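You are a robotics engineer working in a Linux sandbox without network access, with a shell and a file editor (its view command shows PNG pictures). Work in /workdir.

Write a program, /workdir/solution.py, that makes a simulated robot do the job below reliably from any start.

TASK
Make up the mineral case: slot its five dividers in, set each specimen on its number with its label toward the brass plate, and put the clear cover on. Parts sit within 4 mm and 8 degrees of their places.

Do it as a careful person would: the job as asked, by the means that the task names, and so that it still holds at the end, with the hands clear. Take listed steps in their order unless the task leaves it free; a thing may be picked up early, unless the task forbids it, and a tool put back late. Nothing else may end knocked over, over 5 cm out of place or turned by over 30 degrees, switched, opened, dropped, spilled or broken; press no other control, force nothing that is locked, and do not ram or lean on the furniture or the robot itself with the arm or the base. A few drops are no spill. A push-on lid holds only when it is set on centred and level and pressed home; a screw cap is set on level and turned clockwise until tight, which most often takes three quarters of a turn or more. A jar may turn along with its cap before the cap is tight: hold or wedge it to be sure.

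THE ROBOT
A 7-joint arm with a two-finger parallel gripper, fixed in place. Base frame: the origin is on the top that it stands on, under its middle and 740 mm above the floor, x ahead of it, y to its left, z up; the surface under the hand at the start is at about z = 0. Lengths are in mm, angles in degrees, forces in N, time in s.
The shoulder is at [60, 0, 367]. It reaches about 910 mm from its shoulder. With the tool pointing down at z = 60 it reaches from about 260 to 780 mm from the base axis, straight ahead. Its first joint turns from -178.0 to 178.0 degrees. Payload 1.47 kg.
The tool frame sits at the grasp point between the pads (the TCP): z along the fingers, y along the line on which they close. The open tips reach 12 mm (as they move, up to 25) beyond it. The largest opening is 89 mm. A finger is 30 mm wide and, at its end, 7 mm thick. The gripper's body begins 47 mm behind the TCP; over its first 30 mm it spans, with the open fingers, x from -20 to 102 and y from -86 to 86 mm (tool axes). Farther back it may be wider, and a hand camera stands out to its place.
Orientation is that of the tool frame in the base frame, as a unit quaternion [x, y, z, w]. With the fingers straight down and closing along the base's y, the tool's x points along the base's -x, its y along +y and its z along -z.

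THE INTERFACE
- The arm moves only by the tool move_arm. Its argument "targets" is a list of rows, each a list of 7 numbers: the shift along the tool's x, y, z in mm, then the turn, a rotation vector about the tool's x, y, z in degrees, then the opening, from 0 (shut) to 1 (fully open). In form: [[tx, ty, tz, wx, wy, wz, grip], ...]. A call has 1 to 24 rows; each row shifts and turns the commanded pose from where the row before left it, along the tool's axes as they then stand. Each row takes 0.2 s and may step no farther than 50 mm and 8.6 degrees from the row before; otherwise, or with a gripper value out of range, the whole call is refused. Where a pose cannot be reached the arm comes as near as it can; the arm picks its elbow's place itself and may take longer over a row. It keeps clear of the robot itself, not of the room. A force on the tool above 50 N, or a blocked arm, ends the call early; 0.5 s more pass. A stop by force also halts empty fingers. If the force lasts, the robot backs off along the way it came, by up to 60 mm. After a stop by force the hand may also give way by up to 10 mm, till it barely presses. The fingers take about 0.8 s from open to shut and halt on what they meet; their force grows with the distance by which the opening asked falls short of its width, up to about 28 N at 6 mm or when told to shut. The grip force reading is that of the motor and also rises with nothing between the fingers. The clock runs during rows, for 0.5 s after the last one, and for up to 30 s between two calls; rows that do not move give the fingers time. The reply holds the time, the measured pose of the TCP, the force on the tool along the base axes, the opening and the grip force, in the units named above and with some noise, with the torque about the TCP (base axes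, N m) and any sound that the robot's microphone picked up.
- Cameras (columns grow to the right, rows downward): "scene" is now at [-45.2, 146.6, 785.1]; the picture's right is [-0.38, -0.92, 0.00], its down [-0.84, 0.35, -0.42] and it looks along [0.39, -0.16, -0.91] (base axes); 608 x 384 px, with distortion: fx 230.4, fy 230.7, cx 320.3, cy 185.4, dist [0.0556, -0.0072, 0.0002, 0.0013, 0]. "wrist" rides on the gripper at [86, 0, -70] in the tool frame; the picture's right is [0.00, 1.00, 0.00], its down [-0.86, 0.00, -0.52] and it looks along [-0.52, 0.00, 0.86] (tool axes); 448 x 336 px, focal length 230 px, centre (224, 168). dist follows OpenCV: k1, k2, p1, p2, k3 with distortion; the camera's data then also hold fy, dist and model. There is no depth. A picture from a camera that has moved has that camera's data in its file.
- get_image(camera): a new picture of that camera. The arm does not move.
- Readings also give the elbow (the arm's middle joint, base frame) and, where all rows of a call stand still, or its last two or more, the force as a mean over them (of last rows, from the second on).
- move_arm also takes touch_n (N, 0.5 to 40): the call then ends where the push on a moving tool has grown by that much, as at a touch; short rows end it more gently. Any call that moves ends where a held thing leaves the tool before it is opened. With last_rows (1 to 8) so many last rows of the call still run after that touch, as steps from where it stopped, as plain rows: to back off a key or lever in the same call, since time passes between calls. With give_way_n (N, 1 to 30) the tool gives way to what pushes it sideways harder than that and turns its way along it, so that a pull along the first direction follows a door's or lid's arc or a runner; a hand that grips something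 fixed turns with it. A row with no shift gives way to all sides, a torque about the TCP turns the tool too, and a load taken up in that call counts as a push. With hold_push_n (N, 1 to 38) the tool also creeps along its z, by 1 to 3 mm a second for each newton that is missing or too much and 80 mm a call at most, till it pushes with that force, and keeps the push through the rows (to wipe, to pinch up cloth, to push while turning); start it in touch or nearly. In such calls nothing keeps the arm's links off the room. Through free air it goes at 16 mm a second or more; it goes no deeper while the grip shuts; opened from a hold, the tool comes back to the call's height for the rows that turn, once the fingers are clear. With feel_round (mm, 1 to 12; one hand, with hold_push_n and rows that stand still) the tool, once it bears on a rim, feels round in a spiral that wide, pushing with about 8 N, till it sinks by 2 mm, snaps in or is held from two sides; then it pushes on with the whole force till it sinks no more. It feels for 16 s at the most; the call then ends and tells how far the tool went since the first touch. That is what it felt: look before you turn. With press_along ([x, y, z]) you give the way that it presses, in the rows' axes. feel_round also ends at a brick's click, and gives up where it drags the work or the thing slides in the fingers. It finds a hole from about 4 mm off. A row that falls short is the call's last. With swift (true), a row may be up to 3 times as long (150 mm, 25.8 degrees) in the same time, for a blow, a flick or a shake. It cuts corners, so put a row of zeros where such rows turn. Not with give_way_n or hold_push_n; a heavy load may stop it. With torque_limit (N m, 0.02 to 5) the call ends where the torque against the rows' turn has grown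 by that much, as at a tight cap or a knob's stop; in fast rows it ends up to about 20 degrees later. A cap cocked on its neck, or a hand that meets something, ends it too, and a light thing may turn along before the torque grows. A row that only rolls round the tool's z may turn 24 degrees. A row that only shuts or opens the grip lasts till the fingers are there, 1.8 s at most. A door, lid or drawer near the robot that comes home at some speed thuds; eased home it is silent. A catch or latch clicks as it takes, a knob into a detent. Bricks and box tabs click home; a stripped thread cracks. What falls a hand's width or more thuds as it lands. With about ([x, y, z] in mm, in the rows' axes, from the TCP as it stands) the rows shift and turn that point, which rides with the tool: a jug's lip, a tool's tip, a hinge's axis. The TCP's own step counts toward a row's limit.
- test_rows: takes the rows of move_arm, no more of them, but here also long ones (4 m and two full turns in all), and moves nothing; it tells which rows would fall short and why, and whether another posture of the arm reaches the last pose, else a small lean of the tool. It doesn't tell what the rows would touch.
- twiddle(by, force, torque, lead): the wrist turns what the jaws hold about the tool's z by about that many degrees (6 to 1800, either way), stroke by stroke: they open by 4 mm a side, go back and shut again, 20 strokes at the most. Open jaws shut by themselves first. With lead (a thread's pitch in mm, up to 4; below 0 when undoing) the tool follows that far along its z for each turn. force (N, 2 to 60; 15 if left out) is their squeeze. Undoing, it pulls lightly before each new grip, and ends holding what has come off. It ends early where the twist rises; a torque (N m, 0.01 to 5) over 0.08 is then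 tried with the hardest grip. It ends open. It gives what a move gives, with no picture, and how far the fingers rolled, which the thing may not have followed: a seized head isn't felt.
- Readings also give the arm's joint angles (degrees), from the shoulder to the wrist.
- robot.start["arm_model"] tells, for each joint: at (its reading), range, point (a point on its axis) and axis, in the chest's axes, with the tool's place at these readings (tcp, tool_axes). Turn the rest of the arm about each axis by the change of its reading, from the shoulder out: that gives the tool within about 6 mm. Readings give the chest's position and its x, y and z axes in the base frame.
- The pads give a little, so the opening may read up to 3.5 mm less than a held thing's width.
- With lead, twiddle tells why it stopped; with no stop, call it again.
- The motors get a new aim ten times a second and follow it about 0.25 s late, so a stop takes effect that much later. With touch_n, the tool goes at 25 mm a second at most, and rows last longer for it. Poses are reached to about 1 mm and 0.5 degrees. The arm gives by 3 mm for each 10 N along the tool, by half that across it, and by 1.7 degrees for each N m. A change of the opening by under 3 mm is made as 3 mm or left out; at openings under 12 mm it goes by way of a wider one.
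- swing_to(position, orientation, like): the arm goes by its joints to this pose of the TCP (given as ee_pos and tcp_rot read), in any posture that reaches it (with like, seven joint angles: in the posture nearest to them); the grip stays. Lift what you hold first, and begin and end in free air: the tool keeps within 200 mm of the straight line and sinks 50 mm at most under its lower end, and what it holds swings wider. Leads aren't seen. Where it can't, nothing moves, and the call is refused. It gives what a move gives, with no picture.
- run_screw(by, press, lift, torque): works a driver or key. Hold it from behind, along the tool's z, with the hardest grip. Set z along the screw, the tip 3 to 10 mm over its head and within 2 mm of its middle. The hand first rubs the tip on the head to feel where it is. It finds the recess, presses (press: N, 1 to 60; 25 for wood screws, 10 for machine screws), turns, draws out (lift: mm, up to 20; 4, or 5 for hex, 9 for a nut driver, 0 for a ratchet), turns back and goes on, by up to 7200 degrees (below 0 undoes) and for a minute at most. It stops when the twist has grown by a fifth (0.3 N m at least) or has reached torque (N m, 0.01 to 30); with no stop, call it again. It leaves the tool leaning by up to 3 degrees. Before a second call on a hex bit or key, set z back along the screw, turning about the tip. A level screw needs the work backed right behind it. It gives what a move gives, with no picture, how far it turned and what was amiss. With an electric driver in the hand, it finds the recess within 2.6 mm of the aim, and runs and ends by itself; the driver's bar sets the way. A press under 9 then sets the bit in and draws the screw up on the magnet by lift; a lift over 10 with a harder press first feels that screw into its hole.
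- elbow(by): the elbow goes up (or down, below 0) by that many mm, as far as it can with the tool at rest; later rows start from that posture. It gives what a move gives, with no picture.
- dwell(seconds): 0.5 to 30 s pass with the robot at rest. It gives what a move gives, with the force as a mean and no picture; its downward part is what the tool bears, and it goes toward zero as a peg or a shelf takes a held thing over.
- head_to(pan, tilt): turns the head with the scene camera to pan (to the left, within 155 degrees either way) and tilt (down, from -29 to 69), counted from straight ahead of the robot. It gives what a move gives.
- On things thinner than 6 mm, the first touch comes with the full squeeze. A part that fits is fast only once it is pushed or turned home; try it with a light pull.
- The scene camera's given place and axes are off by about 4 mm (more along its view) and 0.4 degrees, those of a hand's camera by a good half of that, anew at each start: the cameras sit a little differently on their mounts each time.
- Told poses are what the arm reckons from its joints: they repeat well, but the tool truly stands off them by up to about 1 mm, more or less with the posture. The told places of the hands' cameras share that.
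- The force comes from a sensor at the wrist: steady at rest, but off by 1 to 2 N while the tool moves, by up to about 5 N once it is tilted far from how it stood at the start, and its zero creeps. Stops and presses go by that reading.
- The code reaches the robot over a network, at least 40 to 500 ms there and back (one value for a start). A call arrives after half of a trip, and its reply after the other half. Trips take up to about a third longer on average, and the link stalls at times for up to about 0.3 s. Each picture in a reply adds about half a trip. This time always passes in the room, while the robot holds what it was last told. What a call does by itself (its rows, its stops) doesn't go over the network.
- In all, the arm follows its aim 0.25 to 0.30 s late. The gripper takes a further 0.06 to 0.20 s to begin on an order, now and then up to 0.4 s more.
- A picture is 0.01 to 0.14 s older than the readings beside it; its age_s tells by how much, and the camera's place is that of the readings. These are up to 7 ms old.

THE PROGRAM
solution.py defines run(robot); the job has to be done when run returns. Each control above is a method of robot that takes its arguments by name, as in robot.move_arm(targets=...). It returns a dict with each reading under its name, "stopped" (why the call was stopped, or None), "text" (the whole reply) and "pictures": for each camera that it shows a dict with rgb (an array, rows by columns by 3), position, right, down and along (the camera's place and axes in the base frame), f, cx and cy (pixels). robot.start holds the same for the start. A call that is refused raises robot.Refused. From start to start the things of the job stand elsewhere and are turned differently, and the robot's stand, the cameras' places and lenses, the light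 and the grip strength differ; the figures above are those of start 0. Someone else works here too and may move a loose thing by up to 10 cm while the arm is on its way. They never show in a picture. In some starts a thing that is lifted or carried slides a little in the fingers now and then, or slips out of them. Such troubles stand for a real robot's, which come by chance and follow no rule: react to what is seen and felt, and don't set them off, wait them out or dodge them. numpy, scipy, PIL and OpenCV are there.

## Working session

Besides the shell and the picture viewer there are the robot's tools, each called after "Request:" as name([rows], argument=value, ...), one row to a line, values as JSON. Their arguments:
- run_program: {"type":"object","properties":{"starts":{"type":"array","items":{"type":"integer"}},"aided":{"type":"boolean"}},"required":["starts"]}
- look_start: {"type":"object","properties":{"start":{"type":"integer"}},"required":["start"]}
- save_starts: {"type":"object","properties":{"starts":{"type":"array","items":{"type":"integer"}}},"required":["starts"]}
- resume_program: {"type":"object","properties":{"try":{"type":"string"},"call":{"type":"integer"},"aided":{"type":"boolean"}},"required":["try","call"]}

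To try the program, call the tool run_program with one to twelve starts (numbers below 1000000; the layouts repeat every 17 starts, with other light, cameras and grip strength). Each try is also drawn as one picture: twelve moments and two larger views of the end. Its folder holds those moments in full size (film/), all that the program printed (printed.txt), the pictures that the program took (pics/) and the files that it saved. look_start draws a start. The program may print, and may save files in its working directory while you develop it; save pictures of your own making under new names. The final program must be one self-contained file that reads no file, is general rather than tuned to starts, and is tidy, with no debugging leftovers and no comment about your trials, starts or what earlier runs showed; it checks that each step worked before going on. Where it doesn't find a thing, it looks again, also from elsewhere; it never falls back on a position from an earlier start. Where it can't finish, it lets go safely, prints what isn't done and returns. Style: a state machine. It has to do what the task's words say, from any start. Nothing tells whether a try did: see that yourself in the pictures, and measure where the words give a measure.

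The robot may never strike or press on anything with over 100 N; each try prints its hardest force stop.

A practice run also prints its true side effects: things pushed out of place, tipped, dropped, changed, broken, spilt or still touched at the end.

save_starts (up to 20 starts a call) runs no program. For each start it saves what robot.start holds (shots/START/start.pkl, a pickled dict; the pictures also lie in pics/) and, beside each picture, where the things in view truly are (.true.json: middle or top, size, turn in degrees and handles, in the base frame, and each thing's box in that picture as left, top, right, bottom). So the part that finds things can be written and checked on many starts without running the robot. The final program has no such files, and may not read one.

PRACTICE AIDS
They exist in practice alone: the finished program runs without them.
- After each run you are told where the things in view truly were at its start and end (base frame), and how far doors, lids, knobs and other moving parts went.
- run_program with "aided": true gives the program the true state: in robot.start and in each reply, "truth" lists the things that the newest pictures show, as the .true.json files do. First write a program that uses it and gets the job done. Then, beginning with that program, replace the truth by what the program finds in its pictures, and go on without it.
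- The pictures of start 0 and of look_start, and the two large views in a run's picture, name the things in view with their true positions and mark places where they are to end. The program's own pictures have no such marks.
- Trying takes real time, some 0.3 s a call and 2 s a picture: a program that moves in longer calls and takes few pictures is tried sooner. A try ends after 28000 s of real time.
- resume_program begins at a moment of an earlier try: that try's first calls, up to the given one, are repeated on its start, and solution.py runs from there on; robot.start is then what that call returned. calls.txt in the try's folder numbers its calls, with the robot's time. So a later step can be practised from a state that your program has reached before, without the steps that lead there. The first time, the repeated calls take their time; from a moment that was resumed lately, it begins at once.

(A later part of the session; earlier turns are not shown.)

```bash
cd /workdir && cat src/p_job.py
```

```text
# ---------------------------------------------------------------- the job

ORDER = ('short', 'long', 'specimen', 'cover')
RIM = {'short': 13.0, 'long': 18.0, 'specimen': 18.0, 'cover': 13.0}     # heights over a seat at which a part may catch
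HOME = {'short': 7.5, 'long': 5.0, 'specimen': 10.5, 'cover': 4.5}       # ... and below which it is in
NUDGES = ((0, 0), (1.2, 0), (-1.2, 0), (0, 1.1), (0, -1.1), (2.4, 0), (-2.4, 0), (0, 0),
          (1.4, 1.3), (-1.4, -1.3), (1.4, -1.3), (-1.4, 1.3), (3.6, 0), (-3.6, 0), (0, 2.3), (0, -2.3))
# How far a held part may be from where it was gripped, along and about the pads' width, the closing line and the upright.
SWAY = {'short': (0.3, 0.4, 0.3, 0.4, 0.4, 0.4), 'long': (0.3, 0.4, 0.3, 0.4, 0.3, 0.3),
        'specimen': (0.3, 0.7, 0.3, 0.7, 0.6, 1.2), 'cover': (0.5, 0.5, 0.6, 0.5, 1.5, 1.5)}
SLIDE = {'short': (0.8, 0.4, 3, 0.5, 3, 0.5), 'long': (0.8, 0.4, 3, 0.5, 3, 0.5),
         'specimen': (0.8, 0.7, 2.5, 1.5, 3, 2), 'cover': (1, 0.7, 3, 1, 4, 4)}
SETTLE = {'short': (0.5, 1, 0.2, 0.2, 0.2, 2), 'long': (0.5, 1, 0.2, 0.2, 0.2, 1),
          'specimen': (1.5, 1.5, 0.5, 5, 1.5, 8), 'cover': (1.5, 1.5, 0.3, 0.3, 0.3, 1.5)}
MOST_SETBACKS, MOST_SEARCHES, MOST_FAILURES = 30, 2, 8


class Job:
    """The state machine: each state is a method that returns the next one."""

    def __init__(self, robot):
        self.arm = Arm(robot)
        self.scene = Scene(self.arm)
        self.room = self.scene.room
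        self.part = self.plan = self.way = self.hover = None
        self.hold = self.gripped = self.held_gap = None     # the tool's pose in a held part's frame, now and at first
        self.hints, self.reviewed = [], set()
        self.setbacks = self.vain_searches = 0

    def run(self, state=None):
        state = state or self.survey_room
        while state is not None:
            log('STATE', state.__name__, self.part or '')
            try:
                state = state()
            except (Setback, self.arm.robot.Refused) as setback:
                log('SETBACK', setback, self.arm.T[:3, 3])
                self.setbacks += 1
                state = self.recover if self.setbacks < MOST_SETBACKS else self.give_up if state != self.give_up else self.report

    def survey_room(self):
        self.scene.measure_room()
        return self.survey_case

    def survey_case(self):
        self.scene.measure_case()
        log('cal', self.arm.mount[:3, 3], self.scene.case[:3, 3], yaw_of(self.scene.case), '%.4f' % self.scene.scale)
        return self.search

    def search(self):
        """Looks for the parts that are not accounted for."""
        scene = self.scene
        scene.expect_anything(True)
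        self.arm.open_to(FULL_OPENING)
        self.vain_searches += not scene.find_parts(self.hints)
        scene.expect_anything(False)
        log('  found again', not scene.missing(), scene.parts[-1], scene.parts[-1].T[:3, 3], err(scene.parts[-1]))
        return self.choose if self.hints else self.feel_table

    def feel_table(self):
        """Touches a free spot of the table, whose height the pictures give less well."""
        arm, room = self.arm, self.room
        arm.open_to(18)
        for spot in free_spots(room, Part('specimen', None), self.scene.case)[:4]:
            options = []
            for yaw in range(0, 360, 45):
                T = pose(tool_down(yaw), spot + tip_reach(arm.gap) * UP)
                if all_clear(room, [raised(T, 60), raised(T, 12)], arm.gap, 8):
                    best = room.posture([raised(T, 60), T], arm.q)
                    options += [(*best, T)] if best else []
            _, q, T = min(options, key=lambda option: option[0], default=(0, None, None))
            if q is not None and arm.travel(room, q):
                touched = not arm.feel(raised(T, 6), 4) and arm.feel(raised(T, -6), 2.5, 1.0)
                felt = arm.T[2, 3] - tip_reach(arm.gap)
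                log('felt', felt, 'seen', room.table, arm.force, arm.gap)
                arm.line(raised(T, 60))
                if touched and abs(felt - room.table) < 4 and self.scene.calibrate(self.scene.case, felt):
                    log('cal', self.arm.mount[:3, 3], self.scene.case[:3, 3], yaw_of(self.scene.case), '%.4f' % self.scene.scale)
                    log_parts(self.scene)
                    break
        return self.choose

    def choose(self):
        """Picks the next part in the leaflet's order, and a plan for it."""
        scene, self.part = self.scene, None
        log_state(self)
        for part in scene.parts:
            if part.fallen and part.failures < MOST_FAILURES:
                self.part, self.reviewed = part, set()
                return self.pick_up
        kind = next((kind for kind in ORDER if len(scene.seated(kind)) < WANTED[kind]), None)
        if kind not in HALF_LENGTH and kind not in self.reviewed:
            self.reviewed.add(kind)
            return self.review
        if kind is None:
            return self.finish
        if head_room(self.room, scene.case) < 5 and self.can_shift_case():
            return self.shift_case
        waiting = [part for part in scene.parts if part.kind == kind and not (part.seated or part.fallen)]
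        if not waiting:
            self.hints = [scene.case[:3, 3]]
            return self.retrieve if kind in scene.missing() and self.vain_searches < MOST_SEARCHES else self.give_up
        elbow_room = {number: PLATE.distance(seat[:3, 3]) for number, seat in scene.free_seats(kind).items()}
        for part in waiting if kind == 'short' else ():
            part.number = min(elbow_room, key=elbow_room.get)
        for part in sorted(waiting, key=lambda part: (elbow_room[part.number], apart(part.T, scene.seat(part)))):
            plan = make_plan(self.room, part, scene.seat(part), self.arm.q)
            if plan is not None:
                self.part, self.plan = part, plan
                if plan.final:
                    plan.goal = inv(scene.case) @ plan.goal
                log('plan', part, self.plan.grip.place, self.plan.grip.lean, self.plan.grip.width, self.plan.cost, self.plan.final)
                return self.approach
        log('NO PLAN', [(str(part), part.T[:2, 3]) for part in waiting])
        if any(part.shunned for part in waiting):
            for part in waiting:
                part.shunned = []
            raise Setback('every grip has been tried')
        return self.shift_case if head_room(self.room, scene.case) < 60 and self.can_shift_case() else self.give_up

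    def can_shift_case(self):
        scene = self.scene
        self.plan = plan_to_shift(self.room, scene.case, scene.case_origin, scene.seated(), self.arm.q)
        return self.plan is not None

    def shift_case(self):
        """Draws the case a little way out from under the robot's plate."""
        arm, scene, plan = self.arm, self.scene, self.plan
        _, at, there, above = plan.take.poses
        arm.open_to(plan.grip.opening)
        if not arm.travel(self.room, plan.take.q):
            raise Setback('there is no way to the case')
        if not scene.follow_case(arm.picture()):
            scene.find_case()
            return self.choose
        if arm.feel(at, 4):
            raise Setback('the fingers met something')
        arm.open_to(0)
        arm.feel(there, 20, 3)
        log('NOTE shifted', arm.T[:3, 3] - at[:3, 3], arm.gap, arm.force, arm.stopped)
        scene.place_case(shifted(scene.case, (arm.T[:3, 3] - at[:3, 3]) * (1, 1, 0)))
        arm.open_to(plan.grip.opening)
        arm.line(raised(arm.T, above[2, 3] - arm.T[2, 3]))
        if not scene.follow_case(arm.picture()):
            scene.find_case()
        if apart(scene.case, plan.goal) > 5:
            raise Setback('the case has not come along')
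        return self.choose

    def approach(self):
        """Brings the open fingers before the part, and makes sure of its place."""
        arm, scene, part = self.arm, self.scene, self.part
        arm.open_to(self.plan.grip.opening)
        if not arm.travel(self.room, self.plan.take.q):
            part.shunned.append(self.plan.grip)
            log('no way to the stand-off')
            return self.choose
        fit = scene.fit(part, [arm.picture()], 2.0)
        log('  standoff', fit.quality, fit.count, fit.move, 'err', err(part, fit.T, True))
        if not fit.good:
            raise Setback('it is gone')
        self.way = [fit.T @ inv(part.T) @ T for T in self.plan.take.poses]
        scene.place(part, fit.T)
        return self.take

    def take(self):
        arm, scene, part, grip = self.arm, self.scene, self.part, self.plan.grip
        before, at, *lift = self.way
        part.shunned.append(grip)
        if arm.feel(between(before, at, 0.8), 4) or arm.feel(at, 4):
            log('  touched on the way down', (inv(at) @ arm.T)[:3, 3], arm.force)
            raise Setback('the fingers met something')
        fit = scene.fit(part, [arm.picture()], 1.0)
        log('  between', fit.quality, fit.count, fit.move, 'err', err(part, fit.T, True))
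        if fit.count >= 6 and fit.quality < 0.25:
            raise Setback('it is not between the fingers')
        self.shut()
        part.shunned.pop()
        picture = arm.picture()
        level = scene.fit(part, [picture], 1.0)
        turned = self.fit_held(part.T, picture, SETTLE)
        log('  on table', level.quality, level.count, level.move, 'turned', turned.quality, turned.move, 'err', err(part, level.T, True), 'or', err(part, turned.T, True))
        if max(level.quality, turned.quality) > 0.4:
            part.T = turned.T if turned.quality > level.quality + 0.16 else level.T
        self.lift(lift)
        self.check_hold(arm.picture())
        return self.carry

    def shut(self):
        arm, width = self.arm, self.plan.grip.width
        arm.open_to(0)
        log('  closed', arm.gap, width, arm.force)
        if abs(arm.gap - width) > min(6, width / 2):
            raise Setback('the fingers have not shut on it')

    def lift(self, way):
        arm, part = self.arm, self.part
        self.hold = self.gripped = inv(part.T) @ arm.T
        self.held_gap, self.scene.load = arm.gap, apply(inv(self.hold), part.outline())
        del self.room.things[part]
        for T in way:
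            arm.line(T, 10)

    def holding(self):
        return self.hold is not None and abs(self.arm.gap - self.held_gap) < min(4.0, self.held_gap / 2)

    def fit_held(self, guess, picture, spread):
        tool, part = self.arm.T, self.part
        pinch = upright(*apply(tool, (0, 0, tip_reach(self.arm.gap) - 7)), closing_yaw(tool))
        return Fit(self.scene.shapes[part.kind], guess, [picture], spread[part.kind], pinch, self.scene.hiders(part))

    def check_hold(self, picture):
        """Makes sure that the part is still in the fingers, and notes it if it has slid there."""
        if not self.holding():
            raise Setback('it has left the fingers')
        part, tool = self.part, self.arm.T
        steady, slid = (self.fit_held(tool @ inv(self.gripped), picture, spread) for spread in (SWAY, SLIDE))
        log('  hold', steady.quality, steady.count, steady.move, 'slid', slid.quality, slid.count, slid.move, 'gap', self.arm.gap, 'err', err(part, tool @ inv(self.gripped), True), 'then', err(part, steady.T, True), 'or', err(part, slid.T, True))
        if slid.quality > max(0.4, steady.quality + (0.08 if slid.move[2] < -1.5 else 0.18)):
            self.hold = self.gripped = inv(slid.T) @ tool
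            log('  SLID', slid.move, err(part, slid.T, True))
        elif steady.quality > 0.4:
            self.hold = inv(steady.T) @ tool
        self.scene.load = apply(inv(self.hold), part.outline())

    def goal(self):
        """Where the held part is to go."""
        return self.scene.case @ self.plan.goal if self.plan.final else self.plan.goal

    def carry(self):
        arm, scene, part, grip = self.arm, self.scene, self.part, self.plan.grip
        put = (reach_to_set(self.room, part, self.goal(), self.hold, grip, arm.q)
               or reach_to_set(self.room, part, self.goal(), grip.T, grip, arm.q))
        if put is None or not arm.travel(self.room, put.q, scene.load):
            log('no way to carry', put is None)
            return self.put_aside
        self.hover = put.poses[0][2, 3]
        return self.aim

    def sight(self):
        """Checks the held part and the case in one picture; returns whether the case is where it was."""
        picture = self.arm.picture()
        self.check_hold(picture)
        return not self.plan.final or self.scene.follow_case(picture, self.part, self.arm.T @ inv(self.hold))

    def aim(self):
        if self.sight():
            return self.set_down
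        self.scene.find_case()
        return self.carry

    def set_down(self):
        """Lowers the part by feel; where it catches on the way in, tries again a little to one side."""
        arm, part, plan = self.arm, self.part, self.plan
        rim = RIM[part.kind] if plan.final else 6
        for nudge in NUDGES if plan.final else NUDGES[:1]:
            T = shifted(self.goal() @ self.hold, rot(2, closing_yaw(arm.T)) @ (*nudge, 0))
            arm.line(raised(T, arm.aim[2, 3] - T[2, 3]))
            for height, force, step in ((rim + 5, 4, 4.0), (rim - 4, 3, 0.8), (plan.final * plan.grip.early or -2.5, 4, 1.5)):
                if arm.feel(raised(T, height), force, step):
                    break
            short = arm.T[2, 3] - T[2, 3]
            log('  down', nudge, (inv(self.goal()) @ arm.T @ inv(self.hold))[:3, 3], arm.force, arm.gap)
            if not self.holding():
                raise Setback('it has left the fingers')
            if short < HOME[part.kind]:
                return self.let_go
            log_picture(self, 'blocked')
            arm.line(raised(arm.T, max(rim - short, 0) + 22), 10)
            if not self.sight():
                self.rise()
                return self.aim
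        self.rise()
        log('it will not go in')
        if not plan.final:
            self.room.pegs += part.boxes(plan.goal)
        return self.put_aside

    def rise(self):
        self.arm.line(raised(self.arm.T, max(0, self.hover - self.arm.T[2, 3])))

    def put_aside(self):
        """Chooses a free place on the bench for the held part, to take it afresh from there."""
        part, plan = self.part, self.plan
        part.failures += 1
        part.shunned.append(plan.grip)
        spot = next(resting_poses(self.room, part, self.hold, plan.grip, self.arm.T, self.arm.q), None)
        if spot is None or part.failures > MOST_FAILURES:
            return self.give_up
        plan.goal, plan.final = spot, False
        return self.carry

    def let_go(self):
        arm, scene, part, plan = self.arm, self.scene, self.part, self.plan
        arm.open_to(max(plan.grip.release, arm.gap + 5))
        self.hold = scene.load = None
        scene.place(part, self.goal())
        self.rise()
        picture = arm.picture()
        if plan.final:
            part.seated = True
            scene.follow_case(picture)
            return self.review if scene.in_seat(part, picture) is False else self.choose
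        fit = scene.fit(part, [picture], 2.0)
        log('  staged', fit.quality, fit.count, fit.move, 'err', err(part, fit.T, True))
        if not fit.good:
            raise Setback('it does not stand where it was put')
        scene.place(part, fit.T)
        return self.choose

    def review(self):
        """Looks at the case from several sides until every part in it has been seen in its seat."""
        scene, self.part = self.scene, None
        doubts = dict.fromkeys(scene.seated('cover') or scene.seated(), 0)
        for turn, leans in ((90, (25, 12, 38)), (270, (25, 12, 38)), (0, (25, 38)), (180, (25, 38)), (90, (0, -15))):
            picture = scene.look(apply(scene.case, (0, 0, WALL_TOP)), 220, leans, yaw_of(scene.case) + turn + np.arange(-40, 41, 20))
            if picture is not None and not scene.follow_case(picture):
                scene.find_case()
            elif picture is not None:
                seen = {part: scene.in_seat(part, picture) for part in doubts}
                doubts = {part: count + (seen[part] is False) for part, count in doubts.items() if not seen[part]}
            if not doubts:
                break
        amiss = [part for part, count in doubts.items() if count > 1]
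        for part in amiss:
            log('NOT IN SEAT', part)
            scene.forget(part)
        if amiss:
            self.hints, self.reviewed = [part.T[:3, 3] for part in amiss], set()
            raise Setback('not everything is in its seat')
        return self.choose

    def recover(self):
        """After a setback: gets the hand clear and takes up the job again at the right point."""
        arm, scene, part = self.arm, self.scene, self.part
        if self.holding():
            arm.line(raised(arm.T, max(0, self.room.table + CARRY_HEIGHT - part.lowest(arm.T @ inv(self.hold)))))
            return self.stand_up if part.fallen else self.carry
        if arm.grip == 0:
            arm.open_to(loosened(arm.gap))
        if part is not None:
            below = np.r_[arm.T[:2, 3], self.room.table]
            self.hints = list(np.linspace(below, part.T[:3, 3], int(apart(part.T, arm.T) / 200 + 1.5))[::-1])
            part.T = part.T if self.hold is None else pose(p=below)
            scene.forget(part)
        self.hold = scene.load = self.part = None
        arm.line(backed(arm.T, np.clip(self.room.table + 100 - arm.T[2, 3], 0, 70)))
        if scene.case is None:
            return self.survey_case if scene.room_pictures else self.survey_room
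        return self.retrieve if scene.missing() else self.choose

    def retrieve(self):
        """Looks for lost parts where they were last known to be; after a search in vain, farther around too."""
        scene = self.scene
        scene.expect_anything(True)
        self.arm.open_to(FULL_OPENING)
        offsets = [(0, 0, 0)] + [(100, 0, 0), (0, 100, 0), (-100, 0, 0), (0, -100, 0)] * bool(self.vain_searches)
        for part, spot in [(part, part.T[:3, 3]) for part in scene.lost]:
            any(scene.retrieve(part, spot + offset) for offset in offsets)
        scene.expect_anything(False)
        return self.search if scene.missing() else self.choose

    def pick_up(self):
        """Takes hold of a fallen part and lifts it."""
        arm, part = self.arm, self.part
        part.failures += 1
        self.plan = plan_to_right(self.room, part, arm.q)
        if self.plan is None:
            return self.drag
        grip, (_, at, *lift) = self.plan.grip, self.plan.take.poses
        log('plan', part, 'RIGHT', grip.place, grip.lean, grip.width, tilt_of(self.plan.goal), self.plan.cost)
        part.shunned.append(grip)
        arm.open_to(grip.opening)
        if not arm.travel(self.room, self.plan.take.q):
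            log('no way to the fallen part')
            return self.choose
        if not arm.feel(backed(at, 14), 3):
            arm.feel(backed(at, -3.5 * by_edges(part, grip)), 2.5, 1.0)
        log('  reached', (inv(at) @ arm.T)[:3, 3], arm.force, arm.stopped)
        if (inv(at) @ arm.T)[2, 3] < -3:
            raise Setback('the fingers met something')
        self.shut()
        part.shunned.pop()
        self.lift(lift)
        return self.tip_over if by_edges(part, grip) and abs(grip.place[0]) <= 8 and grip.lean == 0 else self.stand_up

    def drag(self):
        """Draws a flat divider away from what leaves no room for a finger beside it."""
        arm, plan = self.arm, plan_to_drag(self.room, self.part, self.arm.q)
        arm.open_to(0)
        if plan is None or not arm.travel(self.room, plan.take.q):
            self.part.failures += 2
            raise Setback('there is no way to take hold of it')
        _, at, there, _ = plan.take.poses
        if not arm.feel(backed(at, 12), 3) and arm.feel(backed(at, -6), 2.5, 1.0):
            arm.go(shifted(arm.T, there[:3, 3] - at[:3, 3]), 2.0, 2.0, hold_push_n=4)
            log('NOTE dragged', arm.T[:3, 3] - at[:3, 3], arm.force)
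        arm.line(raised(arm.T, STAND_OFF))
        return self.recover

    def tip_over(self):
        """Lets a divider that is held by its edges tip flat onto the lower finger, so as to hold it by its faces."""
        arm, part = self.arm, self.part
        if any(arm.travel(self.room, q, self.scene.load) for q in tipping_postures(self.room, part, self.hold, arm.q)[:12:3]):
            arm.open_to(DIVIDER_HEIGHT + 5)
            arm.wait(0.5)
            arm.open_to(0)
            log('NOTE tipped', arm.gap, arm.T[:3, 3])
            log_picture(self, 'tipped')
        if 1 < arm.gap < 6:
            self.plan.grip = Grip(self.plan.grip.place, 180 * (self.hold[0, 0] > 0), 0, 1, 2 * DIVIDER_HALF, 0)
            self.hold, self.held_gap = self.plan.grip.T, arm.gap
        return self.stand_up

    def stand_up(self):
        """Sets a fallen part down on a free spot, as upright as the grip allows, to look at it afresh there."""
        arm, scene, part, grip = self.arm, self.scene, self.part, self.plan.grip
        if not self.holding():
            raise Setback('it has left the fingers')
        for at in resting_poses(self.room, part, grip.T, grip, arm.T, arm.q):
            if arm.travel(self.room, reach_to_set(self.room, part, at, grip.T, grip, arm.q).q, scene.load):
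                break
        else:
            return self.give_up
        above = arm.T
        if not arm.feel(raised(at @ grip.T, 12), 3):
            arm.feel(raised(at @ grip.T, -8), 2.5, 1.0)
        log('  stood', arm.T[2, 3] - (at @ grip.T)[2, 3], arm.force, arm.gap)
        if not self.holding():
            raise Setback('it has left the fingers')
        for gap in (grip.release, 0, grip.release) if grip.width < 5 else (grip.width + 14,):
            arm.open_to(gap)
        part.T, self.hold, scene.load = at, None, None
        arm.line(backed(arm.T, 40), 10)
        arm.line(raised(arm.T, above[2, 3] + 30 - arm.T[2, 3]))
        return self.recover

    def finish(self):
        """Takes the hand well clear of the case."""
        self.scene.look(self.scene.case[:3, 3], 380)
        log('DONE', log_end(self.scene))
        return None

    def give_up(self):
        """Sets down whatever is in the fingers, and takes the hand up."""
        arm, self.setbacks = self.arm, MOST_SETBACKS
        start = arm.T
        if self.holding():
            arm.feel(raised(start, self.room.table - 3 - (start @ inv(self.hold))[2, 3]), 3)
        arm.open_to(arm.gap + 10)
        arm.line(raised(start, max(0, self.room.table + 100 - start[2, 3])))
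        return self.report

    def report(self):
        left = {kind: WANTED[kind] - len(self.scene.seated(kind)) for kind in ORDER}
        names = {'short': 'short dividers', 'long': 'long divider', 'specimen': 'specimens', 'cover': 'cover'}
        print('Not done:', ', '.join(f'{names[kind]} ({count} not in place)' for kind, count in left.items() if count)
              or 'the last check')
        return None


def run(robot):
    Job(robot).run()
```

```bash
cd /workdir && cat src/n_scene.py src/m_arm.py
```

```text
# ---------------------------------------------------------------- knowing where things are

WANTED = {'long': 1, 'specimen': 10, 'cover': 1, 'short': 4}
LEAST_SCORE = {'long': 0.55, 'specimen': 0.35, 'cover': 0.55, 'short': 0.47}
LEAST_QUALITY = {'long': 0.42, 'specimen': 0.4, 'cover': 0.38, 'short': 0.42, 'case': 0.35}
TURN_DOUBT = {'long': 0.4, 'specimen': 2.0, 'cover': 0.4, 'short': 0.8, 'case': 0.4}    # degrees to a millimetre


class Scene:
    """What is known of the room, the case and the parts, and the ways of looking for them."""

    def __init__(self, arm):
        self.arm = arm
        start = arm.robot.start['pictures']
        self.first_pictures = [Picture(start['scene']), Picture(start['wrist'], gap=arm.gap)]
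        self.room = Room(find_bench(self.first_pictures)[1])
        self.expect_anything(True)
        self.scale, self.shapes = 1.0, make_shapes(1.0)
        self.case, self.case_origin, self.digits = None, None, []
        self.room_pictures, self.case_pictures = [], []
        self.parts, self.lost = [], []
        self.overviews, self.proposals, self.rejected, self.tried = [], [], [], []
        self.load = None

    def expect_anything(self, unknown):
        """While parts are unaccounted for, the hand keeps above the height of the tallest."""
        self.room.things.pop('unknown', None)
        if unknown:
            self.room.things['unknown'] = [Box(self.room.bench, (-700, -500, -50), (700, 500, KNOB_TOP - 8))]

    def place(self, part, T):
        part.T = T
        self.room.things[part] = part.boxes()

    def forget(self, part):
        self.room.things.pop(part, None)
        if part in self.parts:
            self.parts.remove(part)
            self.lost.append(part)

    def seated(self, *kinds):
        return [part for part in self.parts if part.seated and part.kind in (kinds or WANTED)]

    def missing(self):
        return [kind for kind, count in WANTED.items() if sum(part.kind == kind for part in self.parts) < count]

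    def seat(self, part):
        return self.case @ seat_in_case(part.kind, part.number, self.scale)

    def place_case(self, T):
        for part in self.parts:
            if part.seated:
                self.place(part, T @ inv(self.case) @ part.T)
        self.case = T
        self.room.things['case'] = [Box(T, *self.scale * np.array(bulk)) for bulk in [slab(PLINTH, 0, FLOOR)] + wall_slabs()]

    def hiders(self, *subjects):
        boxes = [PLATE, COLUMN, self.room.leaflet]
        for name, more in self.room.things.items():
            if name not in (*subjects, 'unknown') and getattr(name, 'kind', None) != 'cover':
                boxes += more
        return boxes

    def fit(self, part, pictures, doubt, guess=None):
        """Fits a part that stands level, within about doubt millimetres of where it is thought to be."""
        spread = (doubt, doubt, 0.25, 0, 0, doubt * TURN_DOUBT[part.kind])
        guess = part.T if guess is None else guess
        near = [box for box in self.hiders(part) if box.distance(guess[:3, 3]) < 200]
        fit = Fit(self.shapes[part.kind], guess, pictures, spread, hiders=near)
        fit.T = upright(*fit.T[:2, 3], guess[2, 3], yaw_of(fit.T))
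        fit.good = fit.quality > LEAST_QUALITY[part.kind] and fit.count >= 14
        return fit

    def follow_case(self, picture, held=None, at=None):
        """Corrects the case's pose by a picture; returns False if the picture shows that it is not there.

        held is a part in the hand, and at its pose.
        """
        dividers = self.seated(*HALF_LENGTH)
        veiled = any(part.kind == 'cover' and (part.seated or part is held) for part in self.parts)
        shape = case_shape(self.scale, self.digits, dividers, veiled)
        hiders = self.hiders('case', *dividers) + (held.boxes(at) if held and not veiled else [])
        near, far = (Fit(shape, self.case, [picture], (doubt, doubt, 0.15, 0, 0, 0.3 * doubt), hiders=hiders)
                     for doubt in (0.6, 4.0))
        log('  case', near.quality, near.count, near.move, 'far', far.quality, far.move, 'err', err_case(near.T))
        fit = far if far.quality > near.quality + 0.05 else near
        if fit.count < 25:
            return True
        if fit.quality > 0.4:
            self.place_case(upright(*fit.T[:2, 3], self.case[2, 3], yaw_of(fit.T)))
        return fit.quality > 0.4

    def find_case(self):
        """Looks for the case around where it was."""
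        for distance in (300, 400, 480):
            picture = self.look(apply(self.case, (0, 0, FLOOR)), distance)
            rough = picture and self.spot_case([picture])
            if rough is not None:
                self.place_case(rough)
                picture = self.look(apply(self.case, (0, 0, FLOOR)), 220)
                if picture is not None and self.follow_case(picture):
                    self.case_origin = self.case
                    return
        raise Setback('the case is gone')

    def in_seat(self, part, picture):
        """Whether a picture shows a part in its seat; None if it doesn't show enough of the seat."""
        shape = self.shapes['label' if part.kind == 'specimen' else part.kind]
        fit = Fit(shape, self.seat(part), [picture], (1.0, 1.0, 0.3, 0, 0, TURN_DOUBT[part.kind]), hiders=self.hiders(part))
        named = clear_best(likeness(picture, fit.T, self.scale)) if part.kind == 'specimen' else None
        log('  seat', part, fit.quality, fit.count, fit.move, named, 'err', err(part, self.seat(part), True))
        if fit.count < 10:
            return None
        if fit.quality < 0.3 or np.abs(fit.move[:2]).max() > 3.3 or named not in (None, part.number):
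            return False
        if part.kind == 'specimen' and named is None:
            return False if fit.count > 16 and fit.quality < 0.7 else None
        return True

    def look(self, target, distance, leans=(25, 10, 40, -10), yaws=range(0, 360, 20)):
        """A picture of a point from about this distance; None if the hand can't get there."""
        for farther, tries in ((1, leans), (1.25, (25, 5, 45, -15, -35, 65))):
            views = viewpoints(self.room, np.asarray(target), distance * farther, self.arm.gap, tries, yaws, self.arm.q)
            for _, q in views[:2] + views[2:14:3]:
                if self.arm.travel(self.room, q, self.load):
                    return self.arm.picture()
        return None

    def look_around(self, target, distance, count):
        """Pictures of a point from up to this many directions that lie well apart."""
        target, pictures = np.asarray(target), []
        views = viewpoints(self.room, target, distance, self.arm.gap, (5, 25, 45, -15), range(0, 360, 30), self.arm.q)
        if len(views) < 2 * count:
            views += viewpoints(self.room, target, 1.3 * distance, self.arm.gap, (5, 25, 45, -15, 65, -35), range(0, 360, 30), self.arm.q)

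        def merit(view):
            cost, q = view
            sight = unit((tool_pose(q) @ CAMERA_IN_TOOL)[:3, 3] - target)
            novelty = min([np.linalg.norm(sight - unit(picture.eye - target)) for picture in pictures] + [0.55])
            return 20 * novelty - cost / 2 - np.abs(q - self.arm.q).max() / 100

        while views and len(pictures) < count:
            views.sort(key=merit)
            if self.arm.travel(self.room, views.pop()[1], self.load):
                pictures.append(self.arm.picture())
        return pictures

    def overview(self, target, distance):
        picture = self.look(target, distance)
        if picture is not None:
            self.overviews.append(picture)
        return picture

    def measure_room(self):
        """Finds the bench with its walls and the leaflet, from the middle outward."""
        room, self.overviews = self.room, []
        self.overview(apply(room.bench, (0, -20, 0)), 470)
        room.bench = find_bench(self.first_pictures + self.overviews)[1]
        fit_room(room, self.overviews or self.first_pictures)
        room.slack = 25.0
        for side in (-330, 330):
            self.overview(apply(room.bench, (side, -10, 0)), 470)
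        if not self.overviews or fit_room(room, self.overviews) < 0.17:
            self.first_pictures += self.overviews + [self.arm.head_picture(pan) for pan in (-60, 0, 60)]
            room.bench, room.slack = find_bench(self.first_pictures)[1], 45.0
            raise Setback('the mat is not where it seemed to be')
        room.slack, self.room_pictures = 0.0, self.overviews[:]
        self.expect_anything(True)

    def spot_case(self, pictures):
        """The case's rough pose in any of these pictures, or None."""
        fits = []
        for picture in pictures:
            for _, T in candidates('case', self.room, picture)[:2]:
                for other_way in (0, 180):
                    for shift in (-6, 6):
                        guess = T @ upright(0, shift, 0, other_way)
                        if self.case is None or abs(wrap(yaw_of(guess) - yaw_of(self.case))) < 90:
                            fit = Fit(self.shapes['case'], guess, [picture], (4, 4, 0, 0, 0, 1.5), hiders=(PLATE, COLUMN))
                            digits = len(digit_spots(picture, fit.T)) if fit.quality > 0.3 else 0
                            fits.append((fit.quality * min(1, fit.count / 60) + digits / 40, fit.T))
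        score, T = max(fits, key=lambda fit: fit[0], default=(0, None))
        return T if score > LEAST_QUALITY['case'] else None

    def measure_case(self):
        """Looks at the empty case from all sides, which also tells how the camera sits on the hand."""
        rough = self.spot_case(self.overviews)
        while rough is None and (target := self.least_seen(330)) is not None:
            rough = self.spot_case(filter(None, [self.overview(target, 330)]))
        self.case_pictures, self.tried = [], []
        if rough is None:
            raise Setback('the case is not to be seen')
        middle, heading = apply(rough, (0, 0, FLOOR)), yaw_of(rough)
        for turn, distance, leans in ((90, 200, (0, 12, -15)), (0, 240, (28, 15, 40)), (270, 200, (28, 12, 40)),
                                      (180, 240, (0, 15, -15))):
            picture = self.look(middle, distance, leans, heading + turn + np.array([0, -20, 20, -40, 40]))
            if picture is not None:
                self.case_pictures.append(picture)
        if not (self.case_pictures and len(digit_spots(self.case_pictures[-1], rough)) > 2 and self.calibrate(rough)):
            self.overviews = []
            self.overview(middle, 400)
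            raise Setback('the numbers in the case are not clear')

    def calibrate(self, rough, table=None):
        """Sets the camera's seat, the table's height and all that depends on them; returns whether that worked."""
        found = calibrate(self.case_pictures + self.room_pictures, rough, table)
        if found is None or found[3] > 0.2:
            return False
        self.arm.mount, self.case_origin, self.scale, _ = found
        for picture in self.room_pictures + self.case_pictures + self.overviews + sum((p.pictures for p in self.parts), []):
            picture.mount = self.arm.mount
        self.room.bench[2, 3] = self.case_origin[2, 3]
        fit_room(self.room, self.room_pictures)
        self.room.set_pegs()
        self.shapes, self.digits = make_shapes(self.scale), digit_outlines(self.case_pictures, self.case_origin, self.scale)
        self.place_case(self.case_origin)
        for part in self.parts:
            part.T[2, 3] = self.room.table
            self.place(part, self.fit(part, part.pictures, 1.0).T)
        return True

    def is_taken(self, part):
        """Whether a part would stand inside the case or another part."""
        length, width = np.maximum(2 * np.array(part.slabs()[0][1][:2]) - 7, 1)
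        points = plane_grid(raised(part.T, 3), length, width, 4)
        boxes = [boxes[0] for name, boxes in self.room.things.items() if name not in (part, 'unknown')]
        inside = np.array([box.distance(points) < 1.5 for box in boxes]).any(0)
        return inside.mean() > (0.3 if part.kind in HALF_LENGTH else 0.02) or not self.room.on_bench(part.T[:3, 3], 5)

    def propose(self, picture):
        """Notes the places where a picture seems to show parts of the kinds that are missing."""
        for kind in self.missing():
            for score, T in candidates(kind, self.room, picture)[:25]:
                part = Part(kind, T)
                if score < LEAST_SCORE[kind] or (kind != 'cover' and self.is_taken(part)):
                    continue
                guesses = [T @ upright(0, 0, 0, yaw) for yaw in range(0, 180, 4)] if kind == 'cover' else [T]
                if kind == 'specimen':
                    guesses.append(T @ upright(0, 2 * LABEL_Y, 0, 180))
                fit = max((self.fit(part, [picture], 4 if kind == 'cover' else 2.5, guess) for guess in guesses),
                          key=lambda fit: fit.quality * min(1, fit.count / 45))
                if fit.quality > LEAST_QUALITY[kind] - 0.06:
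                    part.T = fit.T
                    self.proposals.append((score + fit.quality, part))

    def next_proposal(self):
        """The most likely of the noted places that is still of interest, or None."""
        missing = self.missing()
        self.proposals = [(merit, part) for merit, part in self.proposals
                          if part.kind in missing and not self.is_taken(part)
                          and not any(kind == part.kind and apart(T, part.T) < 5 for kind, T in self.rejected)]
        if not self.proposals:
            return None
        kind = min((part.kind for _, part in self.proposals), key=missing.index)
        best = max(merit for merit, part in self.proposals if part.kind == kind)
        likely = [(merit, part) for merit, part in self.proposals if part.kind == kind and merit > min(best, 1.35) - 0.2]
        _, nearest = min(likely, key=lambda proposal: apart(proposal[1].T, self.arm.T))
        _, chosen = max((proposal for proposal in likely if apart(proposal[1].T, nearest.T) < 45), key=lambda p: p[0])
        self.proposals = [(merit, part) for merit, part in self.proposals if part is not chosen]
        return chosen

    def close_view(self, part, attempt):
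        heading, sideways = yaw_of(part.T), np.array([0, 15, -15, 30, -30, 180, 195, 165, 210, 150])
        if part.kind == 'specimen':
            leans = ((25, 12, 38), (12, 0, 38), (38, 0, -15))[attempt % 3]
            label = apply(part.T, (0, -6, BASE_HEIGHT))
            yaws = range(0, 360, 20) if attempt == 0 else heading + 90 + np.arange(-80, 81, 20)
            return self.look(label, 185, leans, yaws)
        distance = {'short': 190, 'long': 215, 'cover': 235}[part.kind]
        leans = ((25, 12, 38), (8, 38, -8))[attempt % 2]
        top = apply(part.T, (0, 0, part.slabs()[0][1][2]))
        picture = self.look(top, distance, leans, heading + 90 + sideways + 40 * (attempt % 2))
        return picture or self.look(top, distance + 50, leans)

    def fit_any_way_round(self, part, picture):
        """Fits a part in a close view; a specimen in each way that it may be turned, keeping the most convincing."""
        turns = [upright(0, 0, 0, yaw) for yaw in range(0, 360, 90)] + [upright(0, 2 * LABEL_Y, 0, 180)]
        if part.kind != 'specimen':
            return self.fit(part, [picture], 3.0)
        fits = [self.fit(part, [picture], 3.0, part.T @ turn) for turn in turns]
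        return max(fits, key=lambda fit: fit.quality + (clear_best(likeness(picture, fit.T, self.scale)) is not None))

    def inspect(self, part):
        """Looks closely at a part until its label is read or two views agree on it; returns whether it is there."""
        part.pictures, doubts, scores = [], 0, 0
        for attempt in range(4):
            picture = self.close_view(part, attempt)
            fit = picture and self.fit_any_way_round(part, picture)
            if not (fit and fit.good) or (part.kind in HALF_LENGTH and not ends_sharply([picture], part.kind, fit.T, self.scale)):
                doubts += 1
                if doubts > 1 + len(part.pictures) or (fit and fit.count > 20 and fit.quality < 0.25):
                    return False
                continue
            if apart(fit.T, part.T) > 4 or abs(wrap(yaw_of(fit.T) - yaw_of(part.T))) > 45:
                part.pictures, scores = [], 0
            part.pictures.append(picture)
            part.T = self.fit(part, part.pictures, 1.0, fit.T).T
            if self.is_taken(part):
                return False
            if part.kind == 'specimen':
                seen = likeness(picture, fit.T, self.scale)
                part.number, scores = clear_best(seen), scores + seen
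                if part.number is not None:
                    return True
            elif len(part.pictures) > 1:
                return True
        unclaimed = set(range(len(MINERALS))) - {other.number for other in self.parts if other.kind == 'specimen'}
        if part.kind == 'specimen' and len(part.pictures) > 1 and len(unclaimed) == 1:
            part.number = unclaimed.pop()
            return scores[part.number] >= max(scores.max() - 0.2, 0.36 * len(part.pictures))
        return False

    def admit(self, part):
        """Takes an inspected part into the list, in place of an older record of the same one."""
        for other in self.parts[:]:
            if other.kind == part.kind != 'short' and other.number == part.number:
                self.forget(other)
        records = [other for other in self.lost if other.kind == part.kind and (part.kind == 'short' or other.number == part.number)]
        if records:
            record = min(records, key=lambda other: apart(other.T, part.T))
            part.failures, part.shunned = record.failures, record.shunned
            self.lost.remove(record)
        self.parts.append(part)
        self.place(part, part.T)

    def free_seats(self, kind):
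        """The poses of the empty seats for a kind of part, by number."""
        numbers = set(range(WANTED[kind])) - {part.number for part in self.seated(kind)}
        return {number: self.case @ seat_in_case(kind, number, self.scale) for number in sorted(numbers)}

    def retrieve(self, part, spot):
        """Looks around a spot for a lost part, in whatever way it lies; returns whether it is there."""
        extra = {'long': 40, 'cover': 70}.get(part.kind, 0)
        target = np.r_[spot[:2], self.room.table + BASE_HEIGHT]
        pictures = self.look_around(target, 260 + extra, 4)
        if apart(self.case, pose(p=target)) < 200 and not any(self.follow_case(picture) for picture in pictures):
            self.find_case()
        search = (CoverSearch(self.room, target, self.shapes['cover']) if part.kind == 'cover'
                  else StraySearch(self.room, part, target, self.hiders(), self.scale))
        seats = self.free_seats(part.kind)
        merit, T = search.best_fit(search.rough_poses(pictures)[:36] + list(seats.values()), pictures) if pictures else (0, None)
        if merit > 0.65:
            merit, T = search.best_fit([T], pictures + self.look_around(apply(T, search.middle), 190 + extra, 3))
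        log('NOTE stray', part, merit, T is not None and (T[:3, 3], round(tilt_of(T)), err(part, T, True)))
        if merit < 0.8:
            return False
        part.T, part.seated, part.fallen = T, False, False
        for number, seat in seats.items():
            if (part.kind == 'short' or number == part.number) and any(lies_at(T, way) for way in turned_seats(part, seat)):
                part.T, part.number, part.seated = seat, number, True
        if not part.seated:
            other_way_up = part.kind in HALF_LENGTH and T[2, 2] < -0.9
            part.T, number = upright(*apply(T, search.middle)[:2], self.room.table, heading_of(T)), part.number
            if not ((other_way_up or lies_at(T, part.T)) and self.inspect(part)):
                part.number, part.fallen = number, True
                part.T = raised(T, max(0, self.room.table - part.lowest(T)))
        self.admit(part)
        return True

    def least_seen(self, distance):
        """The middle of the largest stretch of bench that no overview has shown well; None if none is left."""
        grid = plane_grid(raised(self.room.bench, BASE_HEIGHT), 1200, 860, 20)
        unseen = self.room.on_bench(grid, 22) & (np.linalg.norm(grid - SHOULDER, axis=-1) < 1000)
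        unseen &= PLATE.distance(grid + 70 * UP) > 0
        for picture in self.overviews:
            ray = picture.eye - grid
            near = (np.linalg.norm(ray, axis=-1) < 1.25 * distance) & (unit(ray)[..., 2] > 0.72)
            unseen &= ~ndimage.binary_erosion(picture.covers(grid, self.room) & near, np.ones((3, 3)), border_value=1)
        for target in self.tried:
            unseen &= np.linalg.norm(grid - target, axis=-1) > 70
        if unseen.sum() < 3:
            return None
        density = ndimage.gaussian_filter(unseen.astype(float), distance / 90, mode='constant') * unseen
        self.tried.append(grid[np.unravel_index(np.argmax(density), density.shape)])
        return self.tried[-1]

    def find_parts(self, hints=()):
        """Looks over the bench, again and from nearer, until every part is found; returns whether all are.

        hints are the places to begin with, the likeliest last.
        """
        if hints:
            self.overviews, self.proposals, self.rejected = [], [], []
        fresh, hints, self.tried = self.overviews[:], list(hints), []
        for distance in (470, 330, 250):
            while True:
                for picture in fresh:
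                    self.propose(picture)
                while (part := self.next_proposal()) is not None:
                    guess = part.T
                    if self.inspect(part):
                        self.admit(part)
                    else:
                        self.rejected.append((part.kind, guess))
                        log('rejected', part.kind, guess[:3, 3])
                if not self.missing():
                    return True
                target, farthest = (hints.pop(), 330) if hints else (self.least_seen(distance), distance)
                if target is None:
                    break
                log('overview', farthest, target, self.missing())
                fresh = list(filter(None, [self.overview(target, farthest)]))
            fresh, self.tried, self.rejected = [], [], []
        return False


# ---------------------------------------------------------------- moving the arm


class Setback(Exception):
    """A step did not work out; the state machine looks again and retries."""


class Arm:
    """The robot's arm with its latest readings."""

    def __init__(self, robot):
        self.robot = robot
        self.mount = np.eye(4)
        self.grip = 1.0
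        self.read(robot.start)

    def read(self, reply, expected=None):
        """Takes in a reply. aim is the pose that the arm is thought to be holding, about which it sticks and slips."""
        self.T = pose(Rotation.from_quat(reply['tcp_rot']).as_matrix(), reply['ee_pos'])
        self.q = np.array(reply['joint angles'], float)
        self.gap = float(reply['finger_gap'])
        self.force = np.array(reply['wrist_force'], float)
        self.stopped = reply['stopped']
        self.aim = self.T if expected is None or self.stopped else between(self.T, expected, 0.5)

    def picture(self):
        return Picture(self.robot.get_image(camera='wrist')['pictures']['wrist'], self.mount, self.gap)

    def head_picture(self, pan):
        self.read(self.robot.head_to(pan=pan, tilt=60), self.aim)
        return Picture(self.robot.get_image(camera='scene')['pictures']['scene'])

    def swing(self, q, halvings=2):
        """Goes straight in the joints to a posture, in shorter legs if need be; False if the robot refuses."""
        T, halfway = tool_pose(q), (self.q + q) / 2
        if bulges(self.q, q):
            return self.swing(halfway, halvings) and self.swing(q, halvings)
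        try:
            self.read(self.robot.swing_to(position=T[:3, 3].tolist(), like=q.tolist(),
                                          orientation=Rotation.from_matrix(T[:3, :3]).as_quat().tolist()))
        except self.robot.Refused:
            log('refused', self.q, q, halvings)
            return halvings > 0 and self.swing(halfway, halvings - 1) and self.swing(q, halvings - 1)
        if self.stopped:
            raise Setback(self.stopped)
        return True

    def travel(self, room, goal, load=None):
        """Goes to a posture by a free way; False if there is none."""
        for variant in range(2):
            way = room.route(self.q, goal, self.gap, load, variant)
            if way is None:
                log('no route', self.q, goal)
                return False
            if all(self.swing(q) for q in way):
                return True
        return False

    def rows(self, T, step, turn):
        """Rows that lead straight to T."""
        move = inv(self.aim) @ T
        spin = turn_of(move)
        count = int(np.ceil(max(np.linalg.norm(move[:3, 3]) / step, np.linalg.norm(spin) / turn, 1e-3)))
        back = Rotation.from_rotvec(-np.outer(np.arange(count) / count, spin), degrees=True)
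        return [[*shift, *(spin / count).tolist(), self.grip] for shift in back.apply(move[:3, 3] / count).tolist()]

    def go(self, T, step, turn, **options):
        rows, start = self.rows(T, step, turn), self.aim
        for first in range(0, len(rows), 24):
            reply = self.robot.move_arm(targets=rows[first:first + 24], **options)
            self.read(reply, between(start, T, min(1, (first + 24) / len(rows))))
            if self.stopped:
                break

    def feel(self, T, force, step=4.0):
        """Goes straight towards T until the push grows by force; returns whether it met something."""
        self.go(T, step, 2.0, touch_n=force)
        return bool(self.stopped)

    def line(self, T, step=20.0):
        """Goes straight to T."""
        self.go(T, step, 5.0)
        if self.stopped:
            raise Setback(self.stopped)

    def wait(self, seconds):
        self.read(self.robot.dwell(seconds=seconds), self.aim)

    def open_to(self, gap):
        self.grip = float(np.clip(gap / FULL_OPENING, 0, 1))
        self.read(self.robot.move_arm(targets=[[0, 0, 0, 0, 0, 0, self.grip]]), self.aim)
```

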